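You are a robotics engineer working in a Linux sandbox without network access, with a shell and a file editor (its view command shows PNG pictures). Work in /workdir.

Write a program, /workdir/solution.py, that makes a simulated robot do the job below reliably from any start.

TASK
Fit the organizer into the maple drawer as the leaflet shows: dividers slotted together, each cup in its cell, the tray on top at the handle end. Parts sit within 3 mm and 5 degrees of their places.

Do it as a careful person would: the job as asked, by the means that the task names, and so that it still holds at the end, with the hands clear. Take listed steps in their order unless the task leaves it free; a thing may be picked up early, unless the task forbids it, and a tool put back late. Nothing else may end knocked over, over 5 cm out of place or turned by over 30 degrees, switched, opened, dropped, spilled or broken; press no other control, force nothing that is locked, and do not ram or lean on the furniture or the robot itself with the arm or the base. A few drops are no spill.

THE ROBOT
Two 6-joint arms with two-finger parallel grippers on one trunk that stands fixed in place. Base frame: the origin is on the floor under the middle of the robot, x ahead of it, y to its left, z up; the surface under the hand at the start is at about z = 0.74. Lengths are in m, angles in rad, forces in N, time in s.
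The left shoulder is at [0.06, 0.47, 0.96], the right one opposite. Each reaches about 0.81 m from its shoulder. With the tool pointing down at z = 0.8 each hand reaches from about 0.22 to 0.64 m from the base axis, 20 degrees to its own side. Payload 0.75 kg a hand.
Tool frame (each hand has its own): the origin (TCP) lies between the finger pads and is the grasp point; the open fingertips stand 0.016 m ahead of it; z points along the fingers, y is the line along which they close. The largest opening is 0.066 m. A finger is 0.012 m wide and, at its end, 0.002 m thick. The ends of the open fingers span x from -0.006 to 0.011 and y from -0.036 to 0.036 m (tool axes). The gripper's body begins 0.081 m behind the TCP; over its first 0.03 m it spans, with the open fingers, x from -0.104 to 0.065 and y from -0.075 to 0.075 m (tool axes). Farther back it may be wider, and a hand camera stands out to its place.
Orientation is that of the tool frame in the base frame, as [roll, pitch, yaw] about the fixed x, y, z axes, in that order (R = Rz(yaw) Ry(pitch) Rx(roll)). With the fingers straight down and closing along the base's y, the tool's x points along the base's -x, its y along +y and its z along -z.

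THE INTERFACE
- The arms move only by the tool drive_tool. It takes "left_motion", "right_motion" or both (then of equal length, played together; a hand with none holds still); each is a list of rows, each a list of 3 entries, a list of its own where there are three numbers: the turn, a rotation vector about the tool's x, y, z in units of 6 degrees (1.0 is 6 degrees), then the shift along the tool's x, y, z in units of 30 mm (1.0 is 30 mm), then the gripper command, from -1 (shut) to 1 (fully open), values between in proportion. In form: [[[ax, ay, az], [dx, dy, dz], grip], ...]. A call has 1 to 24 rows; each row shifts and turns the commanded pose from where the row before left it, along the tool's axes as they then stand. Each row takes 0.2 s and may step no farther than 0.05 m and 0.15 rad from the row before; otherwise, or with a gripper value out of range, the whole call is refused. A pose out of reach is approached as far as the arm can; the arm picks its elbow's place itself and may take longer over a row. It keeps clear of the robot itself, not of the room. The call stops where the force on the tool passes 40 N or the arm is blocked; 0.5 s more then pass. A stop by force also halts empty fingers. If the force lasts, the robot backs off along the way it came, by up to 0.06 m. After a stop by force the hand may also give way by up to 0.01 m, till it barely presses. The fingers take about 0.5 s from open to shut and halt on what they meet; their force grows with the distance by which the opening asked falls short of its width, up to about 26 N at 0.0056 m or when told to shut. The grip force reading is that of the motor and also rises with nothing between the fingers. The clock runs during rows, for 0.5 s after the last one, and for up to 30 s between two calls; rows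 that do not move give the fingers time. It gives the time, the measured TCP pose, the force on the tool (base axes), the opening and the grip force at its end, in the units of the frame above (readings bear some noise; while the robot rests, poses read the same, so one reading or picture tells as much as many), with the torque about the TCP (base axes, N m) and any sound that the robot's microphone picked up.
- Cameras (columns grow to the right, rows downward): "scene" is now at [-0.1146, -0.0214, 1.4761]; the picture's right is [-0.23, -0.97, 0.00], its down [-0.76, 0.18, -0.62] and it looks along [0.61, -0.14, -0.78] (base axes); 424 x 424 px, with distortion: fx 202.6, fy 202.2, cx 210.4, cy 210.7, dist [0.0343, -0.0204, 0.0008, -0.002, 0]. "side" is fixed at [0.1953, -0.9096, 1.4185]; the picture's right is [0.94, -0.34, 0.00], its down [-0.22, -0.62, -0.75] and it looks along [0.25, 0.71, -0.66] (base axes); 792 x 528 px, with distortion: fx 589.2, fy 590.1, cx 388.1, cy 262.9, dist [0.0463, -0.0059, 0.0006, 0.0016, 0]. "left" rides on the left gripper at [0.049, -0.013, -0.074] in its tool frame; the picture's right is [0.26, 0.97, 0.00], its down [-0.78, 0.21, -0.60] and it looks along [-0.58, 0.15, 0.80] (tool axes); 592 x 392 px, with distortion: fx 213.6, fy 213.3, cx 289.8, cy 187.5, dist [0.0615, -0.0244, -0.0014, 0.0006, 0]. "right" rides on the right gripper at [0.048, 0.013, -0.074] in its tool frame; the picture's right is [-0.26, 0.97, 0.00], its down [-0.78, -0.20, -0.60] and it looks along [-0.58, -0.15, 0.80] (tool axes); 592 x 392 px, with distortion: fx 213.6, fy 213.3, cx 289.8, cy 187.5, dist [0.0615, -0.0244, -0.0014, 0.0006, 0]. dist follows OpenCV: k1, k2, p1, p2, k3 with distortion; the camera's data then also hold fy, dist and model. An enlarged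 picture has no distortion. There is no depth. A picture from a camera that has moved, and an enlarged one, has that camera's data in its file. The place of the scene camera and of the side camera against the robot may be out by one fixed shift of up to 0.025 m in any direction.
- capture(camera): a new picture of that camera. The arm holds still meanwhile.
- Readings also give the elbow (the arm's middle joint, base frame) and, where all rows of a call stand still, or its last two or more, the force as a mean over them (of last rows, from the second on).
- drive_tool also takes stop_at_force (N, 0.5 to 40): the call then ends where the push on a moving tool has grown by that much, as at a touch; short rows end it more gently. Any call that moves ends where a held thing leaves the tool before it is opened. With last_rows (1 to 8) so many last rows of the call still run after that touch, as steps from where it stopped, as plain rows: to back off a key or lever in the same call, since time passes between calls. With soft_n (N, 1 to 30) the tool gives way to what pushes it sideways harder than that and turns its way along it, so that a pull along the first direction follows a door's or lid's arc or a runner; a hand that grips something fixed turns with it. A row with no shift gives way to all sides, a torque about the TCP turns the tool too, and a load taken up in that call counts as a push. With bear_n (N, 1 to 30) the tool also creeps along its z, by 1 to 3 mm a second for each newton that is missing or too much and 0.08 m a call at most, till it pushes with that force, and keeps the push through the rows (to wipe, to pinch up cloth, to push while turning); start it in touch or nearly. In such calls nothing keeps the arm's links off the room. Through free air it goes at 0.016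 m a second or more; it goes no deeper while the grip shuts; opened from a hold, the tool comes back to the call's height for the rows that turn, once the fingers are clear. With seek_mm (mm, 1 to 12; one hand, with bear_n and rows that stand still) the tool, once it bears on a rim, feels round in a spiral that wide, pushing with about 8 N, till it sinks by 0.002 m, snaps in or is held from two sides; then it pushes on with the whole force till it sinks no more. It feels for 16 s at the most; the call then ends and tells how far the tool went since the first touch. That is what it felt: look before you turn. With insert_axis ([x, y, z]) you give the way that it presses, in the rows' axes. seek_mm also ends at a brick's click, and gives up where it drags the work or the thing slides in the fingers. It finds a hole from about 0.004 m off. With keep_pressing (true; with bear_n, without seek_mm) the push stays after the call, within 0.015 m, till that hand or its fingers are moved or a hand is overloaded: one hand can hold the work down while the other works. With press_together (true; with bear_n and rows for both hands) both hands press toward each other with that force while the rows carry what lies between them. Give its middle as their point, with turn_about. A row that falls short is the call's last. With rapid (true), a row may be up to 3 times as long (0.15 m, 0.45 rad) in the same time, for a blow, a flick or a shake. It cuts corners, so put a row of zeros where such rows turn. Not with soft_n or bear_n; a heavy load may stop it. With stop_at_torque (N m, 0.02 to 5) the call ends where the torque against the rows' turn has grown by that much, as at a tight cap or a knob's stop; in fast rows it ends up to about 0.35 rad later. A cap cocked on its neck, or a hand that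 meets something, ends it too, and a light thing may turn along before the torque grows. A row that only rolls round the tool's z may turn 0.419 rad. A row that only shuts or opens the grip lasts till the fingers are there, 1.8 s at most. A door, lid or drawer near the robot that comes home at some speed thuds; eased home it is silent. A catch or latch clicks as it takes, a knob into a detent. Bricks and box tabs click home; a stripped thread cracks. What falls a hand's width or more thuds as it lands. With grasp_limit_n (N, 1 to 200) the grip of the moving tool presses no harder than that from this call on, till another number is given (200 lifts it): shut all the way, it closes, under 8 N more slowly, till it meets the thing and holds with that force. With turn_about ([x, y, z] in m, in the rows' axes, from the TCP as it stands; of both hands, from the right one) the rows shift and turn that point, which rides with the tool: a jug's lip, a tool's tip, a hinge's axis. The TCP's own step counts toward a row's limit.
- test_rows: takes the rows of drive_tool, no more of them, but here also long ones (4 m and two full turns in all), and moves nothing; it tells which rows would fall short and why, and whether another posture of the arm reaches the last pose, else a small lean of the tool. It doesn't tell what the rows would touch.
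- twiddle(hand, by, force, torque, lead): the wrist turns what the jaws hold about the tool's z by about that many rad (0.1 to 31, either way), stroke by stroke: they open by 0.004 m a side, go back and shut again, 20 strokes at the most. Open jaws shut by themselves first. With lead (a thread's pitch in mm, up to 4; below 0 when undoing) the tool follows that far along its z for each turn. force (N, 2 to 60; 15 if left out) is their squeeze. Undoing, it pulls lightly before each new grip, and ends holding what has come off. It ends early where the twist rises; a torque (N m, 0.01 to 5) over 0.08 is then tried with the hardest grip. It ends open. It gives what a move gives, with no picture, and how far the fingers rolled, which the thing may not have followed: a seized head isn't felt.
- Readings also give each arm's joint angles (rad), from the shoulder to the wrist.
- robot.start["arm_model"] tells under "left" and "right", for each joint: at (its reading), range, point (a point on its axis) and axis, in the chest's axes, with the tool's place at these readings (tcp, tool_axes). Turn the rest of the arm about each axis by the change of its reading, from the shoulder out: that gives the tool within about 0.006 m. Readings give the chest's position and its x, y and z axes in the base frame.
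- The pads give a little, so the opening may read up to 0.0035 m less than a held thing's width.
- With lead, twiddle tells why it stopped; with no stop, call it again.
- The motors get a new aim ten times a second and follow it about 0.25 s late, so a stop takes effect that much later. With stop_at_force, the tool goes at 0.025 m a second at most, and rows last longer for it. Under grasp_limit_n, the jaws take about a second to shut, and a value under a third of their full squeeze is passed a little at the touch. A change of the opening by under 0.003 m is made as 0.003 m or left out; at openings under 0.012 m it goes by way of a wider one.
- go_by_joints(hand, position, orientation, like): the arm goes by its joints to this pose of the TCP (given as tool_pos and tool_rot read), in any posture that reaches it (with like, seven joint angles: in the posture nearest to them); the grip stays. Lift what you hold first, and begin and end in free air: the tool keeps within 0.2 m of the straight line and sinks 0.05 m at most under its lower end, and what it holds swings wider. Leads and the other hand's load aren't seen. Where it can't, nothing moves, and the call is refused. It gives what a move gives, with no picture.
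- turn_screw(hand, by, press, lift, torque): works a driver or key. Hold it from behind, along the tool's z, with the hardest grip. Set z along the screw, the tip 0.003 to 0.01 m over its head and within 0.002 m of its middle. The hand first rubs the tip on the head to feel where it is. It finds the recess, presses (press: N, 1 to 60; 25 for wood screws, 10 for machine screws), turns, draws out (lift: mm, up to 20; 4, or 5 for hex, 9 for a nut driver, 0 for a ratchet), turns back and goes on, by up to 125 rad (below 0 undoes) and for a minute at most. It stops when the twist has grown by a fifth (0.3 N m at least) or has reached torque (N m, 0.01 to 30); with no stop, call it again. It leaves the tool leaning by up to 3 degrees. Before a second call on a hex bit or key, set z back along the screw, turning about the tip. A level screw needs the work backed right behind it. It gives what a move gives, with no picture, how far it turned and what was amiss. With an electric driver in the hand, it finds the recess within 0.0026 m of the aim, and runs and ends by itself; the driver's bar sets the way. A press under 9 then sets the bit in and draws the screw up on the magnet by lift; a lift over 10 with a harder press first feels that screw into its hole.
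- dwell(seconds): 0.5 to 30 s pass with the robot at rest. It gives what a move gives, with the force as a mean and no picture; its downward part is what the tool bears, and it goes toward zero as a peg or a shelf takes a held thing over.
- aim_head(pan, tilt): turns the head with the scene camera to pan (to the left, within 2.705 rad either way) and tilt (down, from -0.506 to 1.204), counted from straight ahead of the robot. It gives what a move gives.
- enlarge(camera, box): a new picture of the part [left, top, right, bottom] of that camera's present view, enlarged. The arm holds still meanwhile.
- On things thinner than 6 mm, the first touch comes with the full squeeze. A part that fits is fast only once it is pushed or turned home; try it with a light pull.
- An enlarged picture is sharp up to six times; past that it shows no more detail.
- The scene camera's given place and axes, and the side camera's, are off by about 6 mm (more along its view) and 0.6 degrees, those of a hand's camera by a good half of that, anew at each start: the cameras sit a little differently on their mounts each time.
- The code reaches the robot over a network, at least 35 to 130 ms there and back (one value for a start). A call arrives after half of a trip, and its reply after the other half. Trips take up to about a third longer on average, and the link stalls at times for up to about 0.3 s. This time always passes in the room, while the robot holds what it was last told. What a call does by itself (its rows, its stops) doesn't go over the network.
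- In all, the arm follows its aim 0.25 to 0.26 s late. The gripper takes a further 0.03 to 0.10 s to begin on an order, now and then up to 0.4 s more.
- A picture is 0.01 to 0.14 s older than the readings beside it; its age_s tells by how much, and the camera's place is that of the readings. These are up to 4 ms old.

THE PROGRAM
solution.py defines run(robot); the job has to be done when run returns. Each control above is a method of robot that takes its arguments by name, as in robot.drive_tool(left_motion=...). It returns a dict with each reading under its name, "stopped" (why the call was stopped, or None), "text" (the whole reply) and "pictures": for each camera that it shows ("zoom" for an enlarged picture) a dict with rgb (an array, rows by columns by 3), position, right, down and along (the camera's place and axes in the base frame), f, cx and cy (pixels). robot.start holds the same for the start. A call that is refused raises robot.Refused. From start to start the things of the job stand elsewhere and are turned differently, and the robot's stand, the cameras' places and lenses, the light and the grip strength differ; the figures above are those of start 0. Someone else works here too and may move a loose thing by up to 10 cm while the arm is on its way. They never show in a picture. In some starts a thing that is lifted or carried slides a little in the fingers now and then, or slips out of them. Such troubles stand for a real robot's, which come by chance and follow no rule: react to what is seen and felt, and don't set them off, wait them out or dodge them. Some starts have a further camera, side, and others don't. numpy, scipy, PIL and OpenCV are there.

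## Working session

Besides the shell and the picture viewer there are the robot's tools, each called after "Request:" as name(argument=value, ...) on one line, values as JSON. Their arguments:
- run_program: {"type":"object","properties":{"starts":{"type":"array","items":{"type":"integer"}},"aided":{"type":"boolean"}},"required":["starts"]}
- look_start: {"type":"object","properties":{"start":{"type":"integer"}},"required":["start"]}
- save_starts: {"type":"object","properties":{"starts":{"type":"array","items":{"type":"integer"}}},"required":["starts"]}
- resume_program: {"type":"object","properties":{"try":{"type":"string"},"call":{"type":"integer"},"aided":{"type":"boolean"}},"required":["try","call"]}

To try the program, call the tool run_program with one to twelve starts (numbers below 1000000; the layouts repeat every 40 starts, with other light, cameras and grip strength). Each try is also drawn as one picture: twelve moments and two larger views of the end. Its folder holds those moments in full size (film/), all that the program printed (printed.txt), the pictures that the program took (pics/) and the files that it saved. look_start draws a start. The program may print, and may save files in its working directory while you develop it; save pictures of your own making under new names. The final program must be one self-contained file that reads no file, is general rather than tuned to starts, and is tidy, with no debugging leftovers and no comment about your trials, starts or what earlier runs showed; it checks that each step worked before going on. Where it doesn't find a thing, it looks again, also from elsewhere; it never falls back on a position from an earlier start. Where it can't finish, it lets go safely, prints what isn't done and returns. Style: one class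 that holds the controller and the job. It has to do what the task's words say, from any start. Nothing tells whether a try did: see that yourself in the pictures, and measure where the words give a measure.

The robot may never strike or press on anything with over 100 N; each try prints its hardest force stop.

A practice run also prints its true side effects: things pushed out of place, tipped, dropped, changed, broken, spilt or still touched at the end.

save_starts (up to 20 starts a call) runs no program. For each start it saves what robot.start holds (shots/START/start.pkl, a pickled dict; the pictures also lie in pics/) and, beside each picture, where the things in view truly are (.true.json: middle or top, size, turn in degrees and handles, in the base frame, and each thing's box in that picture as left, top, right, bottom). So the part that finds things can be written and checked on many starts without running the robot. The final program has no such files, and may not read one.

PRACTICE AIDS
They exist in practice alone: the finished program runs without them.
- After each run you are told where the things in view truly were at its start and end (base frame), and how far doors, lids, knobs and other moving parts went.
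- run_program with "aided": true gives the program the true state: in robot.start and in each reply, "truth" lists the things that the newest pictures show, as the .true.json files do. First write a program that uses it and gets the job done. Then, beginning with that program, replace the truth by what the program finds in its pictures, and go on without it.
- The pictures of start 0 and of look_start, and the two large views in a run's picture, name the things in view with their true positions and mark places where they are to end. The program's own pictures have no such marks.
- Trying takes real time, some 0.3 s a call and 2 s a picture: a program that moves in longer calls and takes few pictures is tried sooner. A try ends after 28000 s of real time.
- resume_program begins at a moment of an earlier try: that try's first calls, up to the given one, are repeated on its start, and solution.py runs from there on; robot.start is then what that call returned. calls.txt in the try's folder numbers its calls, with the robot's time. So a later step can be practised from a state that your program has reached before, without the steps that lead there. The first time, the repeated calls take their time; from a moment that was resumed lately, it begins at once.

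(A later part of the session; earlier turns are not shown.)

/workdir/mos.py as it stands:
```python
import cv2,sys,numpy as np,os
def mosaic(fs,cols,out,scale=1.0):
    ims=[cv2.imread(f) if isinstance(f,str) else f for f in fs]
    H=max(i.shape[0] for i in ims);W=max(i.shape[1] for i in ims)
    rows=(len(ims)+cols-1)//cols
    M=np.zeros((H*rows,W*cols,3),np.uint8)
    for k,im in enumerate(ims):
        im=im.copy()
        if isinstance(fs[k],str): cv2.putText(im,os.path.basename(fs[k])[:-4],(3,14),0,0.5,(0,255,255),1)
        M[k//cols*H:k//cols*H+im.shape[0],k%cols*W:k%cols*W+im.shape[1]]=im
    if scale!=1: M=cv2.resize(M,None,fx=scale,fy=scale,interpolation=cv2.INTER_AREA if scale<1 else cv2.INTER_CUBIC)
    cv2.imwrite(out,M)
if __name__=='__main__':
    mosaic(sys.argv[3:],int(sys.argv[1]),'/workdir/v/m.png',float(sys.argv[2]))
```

Request:
run_program(starts=[0,16], aided=true)

```text
start 0: the program ran to its end; ended at 185 s after 125 calls; force stops 0; side effects: none; picture: runs/008_start0/film.png
truly, at the start (base frame, m): maple drawer case middle [0.449, -0.177, 0.79], turned 90.0 degrees; long divider middle [0.455, 0.249, 0.766], turned 19.0 degrees; cross divider middle [0.483, 0.17, 0.766], turned 19.0 degrees; long divider middle [0.469, 0.21, 0.766], turned 19.0 degrees; cross divider middle [0.496, 0.131, 0.766], turned 19.0 degrees; blue organizer cup middle [0.581, -0.431, 0.776], turned -43.0 degrees; white organizer cup middle [0.344, -0.465, 0.776], turned 14.0 degrees; sliding top tray middle [0.469, -0.547, 0.757], turned -86.0 degrees; divider board middle [0.476, 0.19, 0.75], turned -71.0 degrees; cup board middle [0.466, -0.5, 0.743], turned -86.0 degrees
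truly, at the end (base frame, m): maple drawer case middle [0.449, -0.177, 0.79], turned 90.0 degrees; long divider middle [0.455, 0.249, 0.766], turned 19.0 degrees; cross divider middle [0.483, 0.17, 0.766], turned 19.0 degrees; long divider middle [0.469, 0.21, 0.766], turned 19.0 degrees; cross divider middle [0.496, 0.131, 0.766], turned 19.0 degrees; blue organizer cup middle [0.581, -0.431, 0.776], turned -43.0 degrees; white organizer cup middle [0.344, -0.465, 0.776], turned 14.0 degrees; sliding top tray middle [0.469, -0.547, 0.757], turned -86.0 degrees; cup board middle [0.466, -0.5, 0.743], turned -86.0 degrees; divider board middle [0.476, 0.19, 0.75], turned -71.0 degrees; drawer leaflet middle [0.816, -0.177, 0.873], turned -74.0 degrees
3.1 13.2  9.5  1.6 16.5 15. ] [13. 13. 11.  3. 15. 15.] [1.0, 0.0, 1.7] [-0.02, -0.09, 0.14]
20 [19.2 13.6 18.7  5.3 17.2 17.8] [20. 13. 20.  5. 17. 18.] [0.9, 1.1, 2.2] [0.0, -0.07, 0.14]
25 [19.2 18.8 18.5 14.1 26.8 19.8] [20. 18. 20. 14. 26. 22.] [0.9, 0.4, 2.5] [-0.02, -0.09, 0.02]
30 [23.  20.3 32.5 18.5 27.6 21.1] [24. 18. 36. 19. 26. 22.] [0.6, 0.9, 2.6] [0.01, -0.03, 0.14]
25 [24.3 22.6 34.6 16.  29.  23.3] [25. 22. 34. 16. 31. 23.] [-4.2, -3.6, -0.6] [0.01, 0.01, -0.05]
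20 [21.9 22.9 31.4 13.1 23.7 19.8] [22. 22. 32. 12. 24. 22.] [-1.1, -0.6, -2.5] [-0.05, 0.04, -0.08]
15 [18.6 23.6 24.6  6.2 20.4 20.9] [18. 22. 27.  5. 21. 22.] [-1.5, -1.0, -3.1] [-0.05, 0.09, -0.1]
10 [13.  23.  21.   2.5 12.4 17.6] [13. 22. 22.  2. 14. 18.] [2.3, 1.4, -3.2] [-0.08, 0.07, -0.09]
5 [ 7.9 23.3 12.7  1.8  9.3  5.7] [ 8. 22. 13.  2. 10.  8.] [-0.1, 0.7, -3.2] [0.05, 0.07, -0.09]
0 [ 3.  20.4  3.4 -4.8  6.9  4.3] [ 3. 20.  4. -5.  8.  4.] [0.8, 0.5, -4.2] [0.05, 0.07, -0.06]
-5 [ -1.6  17.   -7.5 -13.    5.3   1.7] [ -1.  15.  -3. -12.   3.   2.] [2.7, 2.8, -2.7] [-0.02, 0.11, -0.11]
-10 [ -5.5   8.   -5.6 -14.8  -1.7  -0.4] [ -6.   6.  -3. -16.  -2.   1.] [1.7, 1.2, -3.7] [0.01, 0.08, -0.13]
-15 [-10.6   3.2  -6.5 -22.9 -11.  -10.3] [-11.   1.  -4. -23. -11. -10.] [1.2, 2.0, -3.2] [-0.04, 0.11, -0.13]
-20 [-17.3  -1.7 -11.2 -26.6 -15.1 -15.4] [-17.  -3. -10. -28. -16. -15.] [-0.2, 1.2, -3.4] [-0.04, 0.13, -0.08]
-25 [-20.9  -7.6 -16.  -32.  -18.4 -22.8] [-22. -10. -13. -33. -20. -24.] [0.3, 1.1, -3.0] [-0.03, 0.13, -0.15]
-30 [-25.4 -10.1 -28.1 -37.2 -20.6 -24.1] [-25. -11. -27. -37. -21. -24.] [-0.3, 0.2, -4.3] [0.11, 0.0, -0.15]
-25 [-26.7 -11.9 -28.9 -34.9 -17.8 -26.4] [-25. -13. -27. -37. -18. -24.] [4.5, 4.0, -0.4] [0.02, -0.11, 0.0]
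-20 [-25.9 -12.5 -19.9 -32.8 -18.8 -24.4] [-25. -13. -18. -33. -20. -24.] [6.7, 3.8, -1.7] [0.02, -0.08, 0.11]
-15 [-24.1 -12.9 -15.4 -23.2 -14.7 -24.6] [-24. -13. -15. -23. -14. -24.] [5.2, 2.2, 0.8] [-0.09, 0.02, 0.05]
-10 [-16.5 -11.7 -15.  -20.3  -6.7 -18.2] [-17. -13. -11. -19.  -7. -20.] [2.2, 1.3, 1.5] [-0.01, -0.1, 0.1]
-5 [ -5.8 -13.3  -9.2 -16.8   1.9  -2.1] [ -6. -13.  -8. -17.   3.  -1.] [0.0, 1.2, 1.9] [0.02, -0.1, 0.03]
0 [ -1.9 -10.8  -1.1 -13.9   3.6   0.7] [ -1. -11.   1. -14.   3.   1.] [0.8, -0.7, 2.7] [-0.05, 0.02, 0.1]
5 [ 0.7 -2.7  1.3 -6.7  7.8  3.6] [ 1. -3.  3. -5.  8.  2.] [1.0, -0.2, 2.0] [0.03, -0.09, 0.09]
10 [ 4.9  2.5  8.6  1.8 10.2  3.7] [ 6.  1. 10.  2.  8.  4.] [1.1, -0.4, 2.2] [-0.02, -0.1, 0.11]

start 16: the program ran to its end; ended at 191 s after 122 calls; force stops 0; side effects: none; picture: runs/008_start16/film.png
truly, at the start (base frame, m): maple drawer case middle [0.489, -0.113, 0.79], turned -91.0 degrees; long divider middle [0.532, 0.272, 0.766], turned 2.0 degrees; cross divider middle [0.535, 0.188, 0.766], turned 2.0 degrees; long divider middle [0.534, 0.23, 0.766], turned 2.0 degrees; cross divider middle [0.537, 0.146, 0.766], turned 2.0 degrees; blue organizer cup middle [0.644, -0.362, 0.776], turned 103.0 degrees; white organizer cup middle [0.427, -0.403, 0.775], turned 120.0 degrees; sliding top tray middle [0.547, -0.533, 0.757], turned -99.0 degrees; divider board middle [0.535, 0.209, 0.75], turned -88.0 degrees; cup board middle [0.594, -0.451, 0.743], turned -82.0 degrees
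truly, at the end (base frame, m): maple drawer case middle [0.489, -0.113, 0.79], turned -91.0 degrees; long divider middle [0.532, 0.272, 0.766], turned 2.0 degrees; cross divider middle [0.535, 0.188, 0.766], turned 2.0 degrees; long divider middle [0.534, 0.23, 0.766], turned 2.0 degrees; cross divider middle [0.537, 0.146, 0.766], turned 2.0 degrees; blue organizer cup middle [0.644, -0.362, 0.776], turned 103.0 degrees; white organizer cup middle [0.427, -0.403, 0.775], turned 120.0 degrees; sliding top tray middle [0.547, -0.533, 0.757], turned -99.0 degrees; cup board middle [0.594, -0.451, 0.743], turned -82.0 degrees; divider board middle [0.535, 0.209, 0.75], turned -88.0 degrees
.1, 3.9, 1.2] [0.0, -0.06, 0.07]
15 [12.8 18.1  7.1 13.2 16.7  8.3] [13. 19.  6. 14. 19.  8.] [4.0, 2.5, 1.7] [-0.12, 0.03, 0.1]
20 [15.5 18.7 13.8 18.  16.8 16.6] [15. 19. 11. 17. 19. 16.] [3.2, 2.6, 2.2] [-0.03, -0.03, 0.1]
25 [19.6 22.8 17.3 23.7 25.8 19.3] [20. 24. 14. 23. 28. 20.] [-1.2, -1.3, 2.2] [0.01, -0.12, 0.09]
30 [25.7 29.  16.6 25.5 34.5 23.2] [25. 29. 16. 26. 35. 22.] [-0.4, -1.2, 1.7] [0.03, -0.1, 0.09]
25 [25.7 29.3 17.7 26.  29.1 22.9] [25. 31. 16. 26. 31. 23.] [2.0, 2.1, 1.2] [-0.03, 0.1, -0.02]
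20 [25.7 29.1 16.8 20.5 29.7 20.5] [25. 29. 16. 21. 31. 22.] [-3.4, -1.4, -1.1] [-0.05, 0.05, -0.07]
15 [19.4 29.2 17.2 17.8 21.  14.7] [20. 29. 16. 17. 22. 16.] [-2.2, -0.8, -1.5] [-0.05, 0.12, -0.05]
10 [16.1 29.5 16.  13.3 14.4 12.6] [16. 29. 16. 12. 15. 13.] [-1.5, -0.9, -3.7] [0.03, 0.04, -0.07]
5 [ 9.2 28.7  4.8  7.8 16.8  7.4] [ 9. 29.  4.  7. 19.  8.] [0.1, 1.8, -3.9] [-0.04, 0.08, -0.1]
0 [ 3.1 22.2  3.7  5.1  3.   2. ] [ 4. 22.  4.  5.  5.  4.] [2.0, 1.7, -3.0] [0.0, 0.12, -0.07]
-5 [ 3.  16.7  3.1 -6.4 -1.5  4.4] [ 2. 17.  2. -5. -0.  4.] [-0.7, 0.1, -4.3] [0.02, 0.12, -0.07]
-10 [-2.8 11.9 -2.5 -7.5 -6.4 -3. ] [-3. 12. -3. -9. -7. -3.] [-0.9, -0.1, -4.7] [-0.01, 0.11, -0.11]
-15 [ -8.    4.5  -7.  -10.3 -11.1  -9.2] [ -8.   5.  -8. -10. -11.  -8.] [0.0, 1.7, -3.7] [-0.03, 0.09, -0.11]
-20 [-11.5   1.9 -14.4 -18.2 -11.3 -10.2] [-12.   1. -15. -17. -11. -10.] [0.1, 0.9, -3.4] [0.06, 0.06, -0.09]
-25 [-20.5  -3.9 -15.4 -19.6 -21.1 -18.4] [-22.  -2. -19. -19. -18. -19.] [-0.6, 0.2, -4.2] [0.01, 0.12, -0.08]
-30 [-23.2  -4.  -30.7 -27.4 -19.4 -27.5] [-24.  -4. -31. -28. -20. -27.] [-1.0, 0.7, -3.8] [0.05, 0.01, -0.03]
-25 [-24.1  -6.1 -29.5 -20.6 -26.5 -28.4] [-24.  -4. -33. -21. -23. -27.] [9.5, 6.6, -0.2] [-0.12, 0.02, -0.02]
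-20 [-23.7  -5.9 -27.1 -17.1 -19.4 -27.4] [-24.  -6. -28. -16. -20. -27.] [6.8, 5.0, -0.2] [0.01, -0.11, 0.03]
-15 [-18.5  -6.1 -20.  -14.8 -16.6 -21.1] [-18.  -6. -22. -16. -14. -22.] [4.8, 2.6, 0.1] [0.07, -0.07, 0.07]
-10 [-15.6  -6.3 -16.5 -11.  -11.2 -20.6] [-15.  -6. -19. -12.  -7. -20.] [3.4, 2.1, 1.2] [-0.02, -0.12, 0.09]
-5 [ -8.6  -5.2 -10.9  -7.9  -6.2  -6.6] [-10.  -6. -10.  -7.  -7.  -8.] [1.1, 0.7, 1.5] [-0.01, -0.13, 0.03]
0 [-7.  -5.7 -3.2  1.8 -7.  -9.1] [-6. -4. -5.  2. -4. -8.] [0.7, 0.1, 2.5] [0.01, -0.1, 0.02]
5 [ 0.6  2.1 -0.6  4.5  1.1 -1.4] [-1.  3. -1.  5.  1. -3.] [0.4, -0.7, 2.7] [0.01, -0.12, 0.08]
10 [8.  9.9 2.4 8.9 4.9 4.7] [ 8. 10.  2.  9.  5.  4.] [1.7, 0.9, 3.0] [0.02, -0.09, 0.07]
```

```bash
cd /workdir && ls -la . dev runs* 2>/dev/null | head -80 && cat base.py && cat e4.py
```

```text
.:
total 84
drwxr-xr-x  8 agent agent 4096 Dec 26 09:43 .
drwxr-xr-x 22 root  root  4096 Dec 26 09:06 ..
-rw-r--r--  1 agent agent 4128 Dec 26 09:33 base.py
drwxr-xr-x  2 agent agent 4096 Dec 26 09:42 dev
-rw-r--r--  1 agent agent 1702 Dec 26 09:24 e1.py
-rw-r--r--  1 agent agent 1177 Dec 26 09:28 e2.py
-rw-r--r--  1 agent agent 1681 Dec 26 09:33 e3.py
-rw-r--r--  1 agent agent 2334 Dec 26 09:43 e4.py
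-rwxr-xr-x  1 agent agent   41 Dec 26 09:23 mk.sh
-rw-r--r--  1 agent agent  751 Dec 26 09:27 mos.py
drwxr-xr-x  2 agent agent 4096 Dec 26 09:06 pics
-rw-r--r--  1 agent agent 1358 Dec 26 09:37 reach.py
-rw-r--r--  1 agent agent 2332 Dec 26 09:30 rect.py
drwxr-xr-x 10 agent agent 4096 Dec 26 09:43 runs
drwxr-xr-x 42 agent agent 4096 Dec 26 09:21 shots
-rw-r--r--  1 agent agent 6462 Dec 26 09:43 solution.py
drwxr-xr-x  3 agent agent 4096 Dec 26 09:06 start0
-rw-r--r--  1 agent agent  566 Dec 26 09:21 summ.py
drwxr-xr-x  2 agent agent 4096 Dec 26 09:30 v

dev:
total 36
drwxr-xr-x 2 agent agent  4096 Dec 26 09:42 .
drwxr-xr-x 8 agent agent  4096 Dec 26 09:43 ..
-rw-r--r-- 1 agent agent   844 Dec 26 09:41 t1.py
-rw-r--r-- 1 agent agent  1761 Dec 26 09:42 t2.py
-rw-r--r-- 1 agent agent   294 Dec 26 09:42 t3.py
-rw-r--r-- 1 agent agent   510 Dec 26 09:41 util.py
-rw-r--r-- 1 agent agent 10356 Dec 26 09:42 vis.py

runs:
total 40
drwxr-xr-x 10 agent agent 4096 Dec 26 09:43 .
drwxr-xr-x  8 agent agent 4096 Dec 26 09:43 ..
drwxr-xr-x  3 agent agent 4096 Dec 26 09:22 003_start14
drwxr-xr-x  4 agent agent 4096 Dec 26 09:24 004_start0
drwxr-xr-x  4 agent agent 4096 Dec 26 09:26 005_start0
drwxr-xr-x  4 agent agent 4096 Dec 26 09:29 006_start10
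drwxr-xr-x  4 agent agent 4096 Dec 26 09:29 006_start11
drwxr-xr-x  4 agent agent 4096 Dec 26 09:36 007_start10
drwxr-xr-x  4 agent agent 4096 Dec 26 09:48 008_start0
drwxr-xr-x  4 agent agent 4096 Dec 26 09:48 008_start16
import numpy as np, json, pickle
from scipy.spatial.transform import Rotation as Rot
np.set_printoptions(suppress=True,linewidth=200)
def down(yaw=0.0):
    return Rot.from_euler('z',yaw).as_matrix()@np.diag([-1.,1,-1])
def TT(p,R):
    T=np.eye(4);T[:3,:3]=R;T[:3,3]=p;return T
class Kin:
    def __init__(s,m,chest):
        k=[0,1,3,4,5,6]
        s.at=np.array(m['at'])[k]; s.pt=np.array(m['point'])[k]+chest; s.ax=np.array(m['axis'])[k]; s.ax/=np.linalg.norm(s.ax,axis=1)[:,None]
        s.T0=TT(np.array(m['tcp'])+chest,Rot.from_matrix(np.array(m['tool_axes']).T).as_matrix())
    def fk(s,q,jac=False):
        T=np.eye(4);P=[];A=[]
        for i in range(6):
            P.append(T[:3,:3]@s.pt[i]+T[:3,3]);A.append(T[:3,:3]@s.ax[i])
            R=Rot.from_rotvec(s.ax[i]*(q[i]-s.at[i])).as_matrix()
            T=T@TT(s.pt[i]-R@s.pt[i],R)
        T=T@s.T0
        if not jac: return T
        P=np.array(P);A=np.array(A)
        return T,np.vstack([np.cross(A,T[:3,3]-P).T,A.T])
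    def ik(s,T,q):
        q=np.array(q,float)
        for i in range(30):
            Tq,J=s.fk(q,True)
            e=np.r_[T[:3,3]-Tq[:3,3],Rot.from_matrix(T[:3,:3]@Tq[:3,:3].T).as_rotvec()]
            if np.abs(e).max()<1e-6: break
            d=np.linalg.solve(J.T@J+1e-6*np.eye(6),J.T@e); q+=d*min(1,0.4/np.abs(d).max())
        return q
class B:
    def __init__(s,robot):
        s.r=robot; s.last=robot.start; s.grip={'left':1.,'right':1.}; s.log=[]
        s.cmd={h:TT(*s.pose(h)) for h in s.grip}
        s.kin={h:Kin(robot.start['arm_model'][h],np.array(robot.start['chest position'])) for h in s.grip}
    def q(s,h): return np.array(s.last[h+'_joint angles'])[[0,1,3,4,5,6]]
    def pose(s,h):
        return np.array(s.last[h+'_tool_pos']),Rot.from_euler('xyz',s.last[h+'_tool_rot']).as_matrix()
    def rows(s,h,p,R,n=None,step=0.03,turn=0.14):
        p0=s.cmd[h][:3,3];R0=s.cmd[h][:3,:3]
        rv=Rot.from_matrix(R0.T@R).as_rotvec()
        if n is None: n=int(max(1,np.ceil(np.linalg.norm(p-p0)/step),np.ceil(np.linalg.norm(rv)/turn)))
        out=[];Rc=R0
        for i in range(n):
            out.append([list(rv/n/np.radians(6)),list(Rc.T@((p-p0)/n)/0.03),s.grip[h]])
            Rc=Rc@Rot.from_rotvec(rv/n).as_matrix()
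        s.cmd[h]=TT(p,R)
        return out
    def drive(s,h,rows,tag='',**k):
        for i in range(0,len(rows),24):
            s.last=s.r.drive_tool(**{h+'_motion':rows[i:i+24]},**k)
            if s.last['stopped']: print('stopped',s.last['stopped']); break
        s.log.append(dict(kind='move',tag=tag,h=h,cmd=s.cmd[h].copy(),r={k:v for k,v in s.last.items() if k not in('pictures',)}))
        return s.last
    def go(s,h,p,R,n=None,step=0.03,quiet=False,tag='',**k):
        p=np.array(p,float)
        s.drive(h,s.rows(h,p,R,n,step),tag,**k)
        p1,R1=s.pose(h)
        if not quiet: print('go',h,np.round(p,4),'err mm',np.round((p1-p)*1000,1),'deg',np.round(np.degrees(Rot.from_matrix(R1@R.T).as_rotvec()),2),'F',s.last[h+'_contact_force'],'t',s.last['time_s'])
    def jaw(s,h,w,**k):
        s.grip[h]=float(np.clip(w/0.033-1,-1,1)); s.drive(h,[[[0,0,0],[0,0,0],s.grip[h]]]*2,**k); print('jaw',s.last[h+'_grip_width'],s.last[h+'_gripper_force'])
    def rec(s,r,c,tag):
        p=r['pictures'][c]
        s.log.append(dict(kind='pic',tag=tag,pic=p,truth=r.get('truth'),r={k:v for k,v in s.last.items() if k not in('pictures',)})); return p
    def cap(s,c,tag=''):
        return s.rec(s.r.capture(camera=c),c,tag or c)
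    def zoom(s,c,box,tag=''):
        return s.rec(s.r.enlarge(camera=c,box=[int(b) for b in box]),'zoom',tag or c+'zoom')
    def zoomat(s,c,pic,P,w,h=None,tag=''):
        h=h or w; u=proj(pic,P)
        x0=int(np.clip(u[0]-w/2,0,pic['rgb'].shape[1]-w)); y0=int(np.clip(u[1]-h/2,0,pic['rgb'].shape[0]-h))
        return s.zoom(c,[x0,y0,x0+w,y0+h],tag)
    def save(s):
        pickle.dump(dict(log=s.log,start={k:v for k,v in s.r.start.items() if k!='pictures'}),open('log.pkl','wb'))
def proj(pic,P):
    d=np.array(P)-pic['position']
    z=d@pic['along']
    return np.array([pic['cx']+pic['f']*(d@pic['right'])/z,pic['cy']+pic['f']*(d@pic['down'])/z])
def run(robot):
    b=B(robot)
    try: job(b,robot)
    finally: b.save()
def job(b,robot):
    T={}
    for t in robot.start['truth']: T.setdefault(t['name'],[]).append(t)
    sc=robot.start['pictures']['scene']; sd=robot.start['pictures']['side']
    d=T['maple drawer case'][0]; dy=np.radians(d['yaw']); Rd=Rot.from_euler('z',dy).as_matrix(); cd=np.array(d['centre'])+Rd@[0.0275,0,-0.05]
    b.go('left',[0.30,0.55,1.05],down(0))
    h='right'; k=b.kin[h]
    def gq(q,n=None,tag='',quiet=True):
        q0=k.ik(b.cmd[h],b.q(h)); n=n or int(max(1,np.ceil(np.abs(q-q0).max()/0.07)))
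        rows=[]
        for i in range(1,n+1):
            Tq=k.fk(q0+(q-q0)*i/n); rows+=b.rows(h,Tq[:3,3],Tq[:3,:3],step=0.045)
        b.drive(h,rows,tag)
        if 'reach' in b.last['text']: print('REACH',[l for l in b.last['text'].split('\n') if 'reach' in l])
    if d['yaw']==90:
        p=np.array([0.42,-0.25,0.98]); r=p-sd['position']; r/=np.linalg.norm(r)
        z=np.array([0,0,-1.]); z-=r*(z@r); z/=np.linalg.norm(z)
        for R in (np.c_[np.cross(r,z),r,z],np.c_[-r,np.cross(z,-r),z]):
            gq(k.ik(TT(p,R),b.q(h))); print(b.pose(h),R)
            b.zoomat('side',sd,p-0.08*z,230,160)
        b.jaw(h,0.006); b.zoomat('side',sd,p-0.05*z,150,100); b.jaw(h,0.066)
    rng=np.random.default_rng(1); n=0
    gq(k.ik(TT([0.42,-0.2,1.0],down(0)),b.q(h)))
    while n<26:
        yaw=rng.uniform(-2.2,3.6); tilt=rng.uniform(-0.3,0.5)
        R=down(yaw)@Rot.from_euler('y',tilt).as_matrix()
        p=cd+Rd@[rng.uniform(-.1,.1),rng.uniform(-.06,.06),rng.uniform(.17,.24)]
        cam=p+R@[.049,0,-.074]; al=R@[-.3,0,.95]; hit=cam+al*(0.78-cam[2])/al[2]
        if np.abs(Rd.T@(hit-cd))[:2].max()>0.09: continue
        q1=np.arctan2(p[1]+.47,p[0]-.06); q=k.ik(TT(p,R),[q1,.5,1.2,0,1.4,q1-yaw])
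        if np.abs(k.fk(q)-TT(p,R)).max()>1e-4 or q[2]<0.5 or abs(q[5])>2.9 or abs(q[3])>1.2 or q[4]>2.1 or q[4]<0.5: continue
        gq(q,tag='pose'); b.cap(h,'pose'); n+=1
    q0=k.ik(TT(cd+[-.06,-.04,.17],down(0.8)),[.7,.5,1.2,0,1.4,0]); gq(q0)
    seq=np.r_[np.arange(1,7),np.arange(5,-7,-1),np.arange(-5,3)]
    for i,a in enumerate(seq):
        gq(q0+a*0.005,tag='jt')
        print(a*5,np.round((k.ik(TT(*b.pose(h)),q0)-q0)*1000,1),np.round((b.q(h)-q0)*1000),b.last[h+'_contact_force'],b.last[h+'_torque'])
        b.cap(h,'jt')
```

```bash
cd /workdir && cat dev/vis.py dev/util.py dev/t1.py dev/t3.py
```

```text
import cv2, numpy as np
from types import SimpleNamespace as NS
from scipy.spatial.transform import Rotation
MM=1e-3
TABLE_Z=0.74
TABLE,MAPLE,WALNUT,WHITE,BLUE,STEEL=range(6)
# log brightness, yellowness, blueness of [side, top] faces
LOOKS=np.array([[[0,-.02,-.75],[0,-.02,-.75]],[[.1,.2,-1.0],[.55,.13,-.65]],[[-1.1,0,-1.0],[-.15,-.04,-.65]],
 [[.35,0,-.1],[.7,0,-.05]],[[-.6,.1,.9],[-.1,.08,.75]],[[-.2,0,-.4],[.4,0,-.2]]])
def rot(v): return Rotation.from_rotvec(v).as_matrix()
def rotvec(R): return Rotation.from_matrix(R).as_rotvec()
def frame(p=(0,0,0),R=None):
    T=np.eye(4); T[:3,3]=p
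    if R is not None: T[:3,:3]=R
    return T
def flat(x,y,z,yaw): return frame((x,y,z),rot([0,0,yaw]))
def inv(T): return frame(-T[:3,:3].T@T[:3,3],T[:3,:3].T)
def apply(T,P): return np.asarray(P)@T[:3,:3].T+T[:3,3]
def nudge(T,d): return frame(T[:3,3]+d[:3],rot(d[3:])@T[:3,:3])
def offset(A,B): return np.r_[B[:3,3]-A[:3,3],rotvec(B[:3,:3]@A[:3,:3].T)]
def solid(boxes,trim=0.0,posts=True):
    B=np.array([b[:6] for b in boxes],float).reshape(-1,3,2)*MM
    lo,hi=B[:,:,0],B[:,:,1]; mat=np.array([b[6] for b in boxes])
    pts,dirs,ids=[],[],[]; n=0
    def inside(P): return ((P[:,None]>lo)&(P[:,None]<hi)).all(2).any(1)
    for l,h in zip(lo,hi):
        for a in range(3 if posts else 2):
            b,c=(a+1)%3,(a+2)%3
            s=np.arange(l[a]+1.5*MM,h[a]-1.4*MM,1*MM)
            for u in (l[b],h[b]):
                for v in (l[c],h[c]):
                    P=np.zeros((len(s),3)); P[:,a],P[:,b],P[:,c]=s,u,v
                    full=sum(inside(P+2e-4*(i*np.eye(3)[b]+j*np.eye(3)[c])).astype(int) for i in(-1,1) for j in(-1,1))
                    ok=(full%2==1)
                    if trim: ok&=np.abs(P[:,a])<hi[:,a].max()-trim*MM
                    pts.append(P[ok]); dirs.append(np.tile(np.eye(3)[a],(ok.sum(),1))); ids.append(np.full(ok.sum(),n)); n+=1
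    return NS(lo=lo,hi=hi,mat=mat,pts=np.vstack(pts),dirs=np.vstack(dirs),ids=np.concatenate(ids))
def spans(half,slots,w=3.5):
    e=[-half]+[s+k for s in slots for k in(-w,w)]+[half]
    return list(zip(e[::2],e[1::2]))
def drawer(zf=6,zl=46,zw=70,zh=50,w=3.5):
    b=[(-154,154,-104,104,0,zf,MAPLE),(-180,-162,-125,125,0,100,WHITE)]
    for s in(-1,1):
        b+=[(-162,162,*sorted((104*s,112*s)),0,zw,MAPLE),(*sorted((154*s,162*s)),-104,104,0,zw,MAPLE)]
        b+=[(*x,*sorted((100*s,104*s)),zf,zl,MAPLE) for x in spans(154,(20,85),w)]
        b+=[(*sorted((150*s,154*s)),*y,zf,zl,MAPLE) for y in spans(100,(-35,35),w)]
    return solid(b)
def longdiv(w=3.5): return solid([(-153.5,153.5,-3,3,0,20,WALNUT)]+[(*x,-3,3,20,40,WALNUT) for x in spans(153.5,(20,85),w)])
def crossdiv(w=3.5): return solid([(-103.5,103.5,-3,3,20,40,WALNUT)]+[(*x,-3,3,0,20,WALNUT) for x in spans(103.5,(-35,35),w)])
def tub(a,b,h,t,m,f=3,**k):
    return solid([(-a+t,a-t,-b+t,b-t,0,f,m),(-a,a,-b,-b+t,0,h,m),(-a,a,b-t,b,0,h,m),(-a,-a+t,-b+t,b-t,0,h,m),(a-t,a,-b+t,b-t,0,h,m)],**k)
def rack(x=75,w=6,g=3.5):
    return solid([(-150,150,-85,85,0,6,MAPLE)]+[(s*x-w,s*x+w,*y,6,20,MAPLE) for s in(-1,1) for y in spans(80,(-63,-21,21,63),g)])
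def view(pic):
    rgb=np.ascontiguousarray(pic['rgb']); f=pic['f']
    if 'dist' in pic:
        K=np.array([[f,0,pic['cx']],[0,pic['fy'],pic['cy']],[0,0,1]]); N=K.copy(); N[1,1]=f
        m=cv2.initUndistortRectifyMap(K,np.array(pic['dist'],float),None,N,rgb.shape[1::-1],cv2.CV_32FC1)
        rgb=cv2.remap(rgb,*m,cv2.INTER_CUBIC,borderMode=cv2.BORDER_REPLICATE)
        free=(m[0]>1)&(m[0]<rgb.shape[1]-2)&(m[1]>1)&(m[1]<rgb.shape[0]-2)
    else: free=np.ones(rgb.shape[:2],bool)
    im=cv2.GaussianBlur(rgb.astype(np.float32),(0,0),0.8)
    r,g,b=np.log(im+8).transpose(2,0,1)
    R=Rotation.from_matrix(np.array([pic['right'],pic['down'],pic['along']],float).T).as_matrix()
    return NS(rgb=rgb,f=f,c=np.array([pic['cx'],pic['cy']]),T=frame(pic['position'],R),free=free,
      gx=cv2.Sobel(im,-1,1,0,ksize=3)/8,gy=cv2.Sobel(im,-1,0,1,ksize=3)/8,look=np.dstack([(r+g+b)/3,g-(r+b)/2,b-r]))
def project(v,C,P):
    Q=apply(inv(C),P); z=np.maximum(Q[...,2:],1e-3)
    return v.c+v.f*Q[...,:2]/z,Q[...,2]
def cast(origin,rays,bodies,shrink=0.0):
    """depth, material, face (code), up"""
    n=len(rays); best=np.full(n,np.inf); mat=np.zeros(n,int); face=np.full(n,-1); up=np.ones(n,int)
    for k,(s,T) in enumerate(bodies):
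        o=apply(inv(T),origin); d=rays@T[:3,:3]; d=np.where(np.abs(d)<1e-9,1e-9,d)
        t0=(s.lo+shrink-o)/d[:,None]; t1=(s.hi-shrink-o)/d[:,None]
        near=np.minimum(t0,t1); t=near.max(2); t[(t>np.maximum(t0,t1).min(2))|(t<0)]=np.inf
        j=t.argmin(1); i=np.arange(n); hit=t[i,j]<best; ax=near[i,j].argmax(1)
        best[hit]=t[i,j][hit]; mat[hit]=s.mat[j[hit]]; face[hit]=(k*3+ax)[hit]; up[hit]=np.abs(T[2,ax[hit]])>0.7
    return best,mat,face,up
def outline(v,C,targets,bodies,gap=8):
    out=[]
    H,W=v.free.shape
    for k,(s,T) in enumerate(targets):
        P=apply(T,s.pts); u,z=project(v,C,P); t=project(v,C,P+s.dirs@T[:3,:3].T*MM)[0]-u
        step=np.linalg.norm(t,axis=1)+1e-9
        ok=(z>0.03)&(u>4).all(1)&(u[:,0]<W-5)&(u[:,1]<H-5)
        ok[ok]=v.free[u[ok,1].astype(int),u[ok,0].astype(int)]
        run=np.cumsum(np.where(ok,step,0))//gap; ok&=np.r_[True,np.diff(run)>0]
        out.append((P[ok],u[ok],z[ok],t[ok]/step[ok,None],np.full(ok.sum(),k),s.ids[ok]+1000*k))
    P,u,z,t,body,edge=map(np.concatenate,zip(*out))
    def rays(px): return np.c_[(px-v.c)/v.f,np.ones(len(px))]@C[:3,:3].T
    ok=cast(C[:3,3],rays(u),bodies,5e-5)[0]>z-1e-4
    P,u,z,t,body,edge=(a[ok] for a in(P,u,z,t,body,edge)); n=t[:,::-1]*[-1,1]
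    d,mat,face,up=(a.reshape(4,-1) for a in cast(C[:3,3],rays(np.vstack([u+k*n for k in(-2,-.3,.3,2)])),bodies))
    jump=np.diff(np.minimum(d,9),axis=0); jump=np.where(np.abs(jump[1])>np.abs(jump[[0,2]]).max(0)+2*MM,np.sign(jump[1]),0)
    want=LOOKS[mat[3],up[3]]-LOOKS[mat[0],up[0]]
    want[:,0]-=0.4*jump*(np.abs(want).sum(1)==0)
    ok=(face[0]==face[1])&(face[2]==face[3])&(mat[0]==mat[1])&(mat[2]==mat[3])&want.any(1)
    ray=P-C[:3,3]; 
    g=(np.c_[n*v.f,-(n*(u-v.c)).sum(1)]/z[:,None])@C[:3,:3].T
    centre=np.array([T[:3,3] for _,T in targets])[body]
    J=np.c_[g,np.cross(P-centre,g)]
    return NS(**{k:a[ok] for k,a in dict(P=P,u=u,z=z,t=t,n=n,body=body,edge=edge,want=want,J=J,ka=mat[0]*2+up[0],kb=mat[3]*2+up[3]).items()})
def candidates(v,e,reach,keep=5):
    d=np.arange(-reach-3,reach+4,dtype=np.float32); a=np.array([-3,-1,1,3],np.float32)
    G=(e.u[:,None,None]+a[:,None,None]*e.t[:,None,None]+d[:,None]*e.n[:,None,None]).astype(np.float32).reshape(-1,len(d),2)
    def take(im): return cv2.remap(im,G,None,cv2.INTER_LINEAR,borderMode=cv2.BORDER_CONSTANT).reshape(len(e.u),len(a),len(d),-1).mean(1)
    gx,gy,look,free=take(v.gx),take(v.gy),take(v.look),take(v.free.astype(np.float32))[...,0]
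    across=np.linalg.norm(gx*e.n[:,None,:1]+gy*e.n[:,None,1:],axis=2); along=np.linalg.norm(gx*e.t[:,None,:1]+gy*e.t[:,None,1:],axis=2)
    l,m,r=across[:,2:-4],across[:,3:-3],across[:,4:-2]
    peak=(m>l)&(m>=r)&(free[:,1:-5]>.99)&(free[:,5:-1]>.99)
    pos=d[3:-3]+np.where(peak,0.5*(l-r)/np.minimum(l-2*m+r,-1e-6),0)
    seen=look[:,5:-1]-look[:,1:-5]
    A=seen/SPREAD; Wn=(e.want/SPREAD)[:,None]
    cos=(A*Wn).sum(2)/np.sqrt((A*A).sum(2)+.01)/np.sqrt((Wn*Wn).sum(2)+.25)
    w=peak*m**2/(m**2+3.5**2)*np.exp(-(along[:,3:-3]/(0.25*m+0.7))**2/2)/(1+np.exp(-6*(cos-0.1)))
    k=np.argsort(-w,1)[:,:keep]
    e.seen=np.take_along_axis(seen,k[...,None],1)
    return np.take_along_axis(pos,k,1),np.take_along_axis(w,k,1)
SPREAD=np.array([.45,.12,.45])
def match(v,e,S,x0,rng,starts):
    """x ~ N(x0,S) relative to the rendered pose"""
    nb=len(x0)//6; N=len(e.u)
    J=np.zeros((N,nb,6)); J[np.arange(N),e.body]=e.J; J=J.reshape(N,-1)
    ev,V=np.linalg.eigh(S); L=V*np.sqrt(np.maximum(ev,1e-14)); A=J@L; b=J@x0
    return J,L,A,b
def fit(v,C,targets,bodies,S,starts=48,rounds=3,rng=None):
    rng=rng or np.random.default_rng(0)
    ev,V=np.linalg.eigh(S); L=V*np.sqrt(np.maximum(ev,1e-14)); D=len(S)
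    y=np.zeros(D)
    for rnd in range(rounds):
        x=(L@y).reshape(-1,6)
        now=[(s,nudge(T,d)) for (s,T),d in zip(targets,x)]
        e=outline(v,C,now,now+bodies); N=len(e.u)
        if N<8: return None
        J=np.zeros((N,len(x),6)); J[np.arange(N),e.body]=e.J; J=J.reshape(N,-1); A=J@L
        spread=np.percentile(np.linalg.norm(A,axis=1),80)
        wide=min(spread,(40,6,1.5)[min(rnd,2)])
        pos,w=candidates(v,e,int(np.clip(3*wide+3,5,70)),keep=6 if rnd==0 else 3)
        _,idx,count=np.unique(e.edge,return_inverse=True,return_counts=True)
        share=1/np.sqrt(count[idx])
        K=starts if rnd<2 and wide>1.2 else 1
        Z=rng.normal(size=(K,D))*wide/spread; Z[0]=0
        sig=max(0.5*wide,1.0)
        for it in range(14):
            r=pos-(Z@A.T)[...,None]; p=w*np.exp(-0.5*(r/sig)**2); tot=p.sum(2)+0.1
            q=p.sum(2)/tot*share/sig**2; g=(p*r).sum(2)/tot*share/sig**2
            Hs=np.einsum('kn,ni,nj->kij',q,A,A,optimize=True)+np.eye(D)
            Z=Z+1.3*np.linalg.solve(Hs,(g@A-(y+Z))[...,None])[...,0]
            sig=max(sig*0.72,0.9)
        r=pos-(Z@A.T)[...,None]; p=w*np.exp(-0.5*(r/sig)**2)
        score=(np.log1p(p.max(2)/0.1)*share).sum(1)-0.5*((y+Z)**2).sum(1)
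        k=score.argmax(); y=y+Z[k]
    p,r=p[k],r[k]; j=p.argmax(1); i=np.arange(N); good=p[i,j]/(p[i,j]+0.1); res=r[i,j]
    n=np.bincount(idx,good)[idx]
    weight=good/(0.4**2+n/2*(0.25**2+(0.2*MM*v.f/e.z)**2))
    info=J.T@(J*weight[:,None]); Ay=L.T@info@L
    y=y+np.linalg.solve(Ay+np.eye(D),A.T@(weight*res)-y)
    return NS(x=L@y,y=y,info=info,e=e,good=good,res=res,score=score[k],seen=e.seen[i,j],frac=np.array([np.mean(good[e.body==b]>0.6) if (e.body==b).any() else 0 for b in range(len(x))]))
def draw(v,r,scale=2):
    im=cv2.resize(v.rgb[...,::-1],None,fx=scale,fy=scale,interpolation=cv2.INTER_CUBIC)
    if hasattr(v,'free'):
        m=cv2.resize(v.free.astype(np.uint8),None,fx=scale,fy=scale,interpolation=cv2.INTER_NEAREST)
        cs,_=cv2.findContours(m,cv2.RETR_LIST,cv2.CHAIN_APPROX_SIMPLE); cv2.drawContours(im,cs,-1,(255,128,0),1)
    if r is not None:
      for u,t,g in zip(r.e.u,r.e.t,r.good):
        a=(u+.5-2*t)*scale-.5;b=(u+.5+2*t)*scale-.5
        cv2.line(im,tuple((a*16).astype(int).tolist()),tuple((b*16).astype(int).tolist()),(0,255,0) if g>0.6 else (0,0,255),1,cv2.LINE_AA,4)
    return im
import json,glob,cv2,numpy as np,sys
sys.path.insert(0,'/workdir')
from mos import mosaic
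np.set_printoptions(suppress=True,linewidth=200,precision=3)
def load(fn):
    p=json.load(open(fn[:-4]+'.json')); p['rgb']=cv2.imread(fn)[...,::-1].copy(); return p
def truth(s):
    T={}
    for f in glob.glob(f'/workdir/shots/{s%40}/pics/*.true.json'):
        for t in json.load(open(f))['things']: T[(t['name'],tuple(t['centre']))]=t
    o={}
    for k in sorted(T): o.setdefault(k[0],[]).append(T[k])
    return o
from vis import *; from util import *; import time
def dpose(s):
    d=truth(s)['maple drawer case'][0]; return flat(*d['centre'][:2],.74,np.radians(d['yaw']))@frame([.0275,0,0])
def camprior(C,T,sp,sr):
    G=np.eye(6); r=T[:3,3]-C[:3,3]; G[:3,3:]=-np.cross(np.eye(3),r)
    return G@np.diag([sp**2]*3+[sr**2]*3)@G.T
if __name__=='__main__':
  ims=[]
  for s,fn in [(10,'006_start10/pics/005_zoom.png'),(11,'006_start11/pics/009_zoom.png'),(0,'005_start0/pics/002_zoom.png'),(0,'005_start0/pics/015_right.png')]:
    v=view(load('/workdir/runs/'+fn)); T=dpose(s)
    t=time.time(); r=fit(v,v.T,[(drawer(),T)],[],camprior(v.T,T,.012,.012 if 'zoom' in fn else .04)+np.diag([0,0,0,0,0,.01**2]),rounds=4); print(time.time()-t,r.x*1000,r.frac,r.score)
    ims.append(draw(v,r,1.3 if v.rgb.shape[1]>700 else 1.6))
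  mosaic(ims,2,'/workdir/v/m.png')
from t1 import *
v=view(load('/workdir/runs/005_start0/pics/015_right.png')); T=dpose(0)
for seed in range(4):
    r=fit(v,v.T,[(drawer(),T)],[],camprior(v.T,T,.012,.05),rounds=4,rng=np.random.default_rng(seed)); print(r.x*1000,r.frac,r.score)
cv2.imwrite('/workdir/v/m.png',draw(v,r,3)[:750])
```

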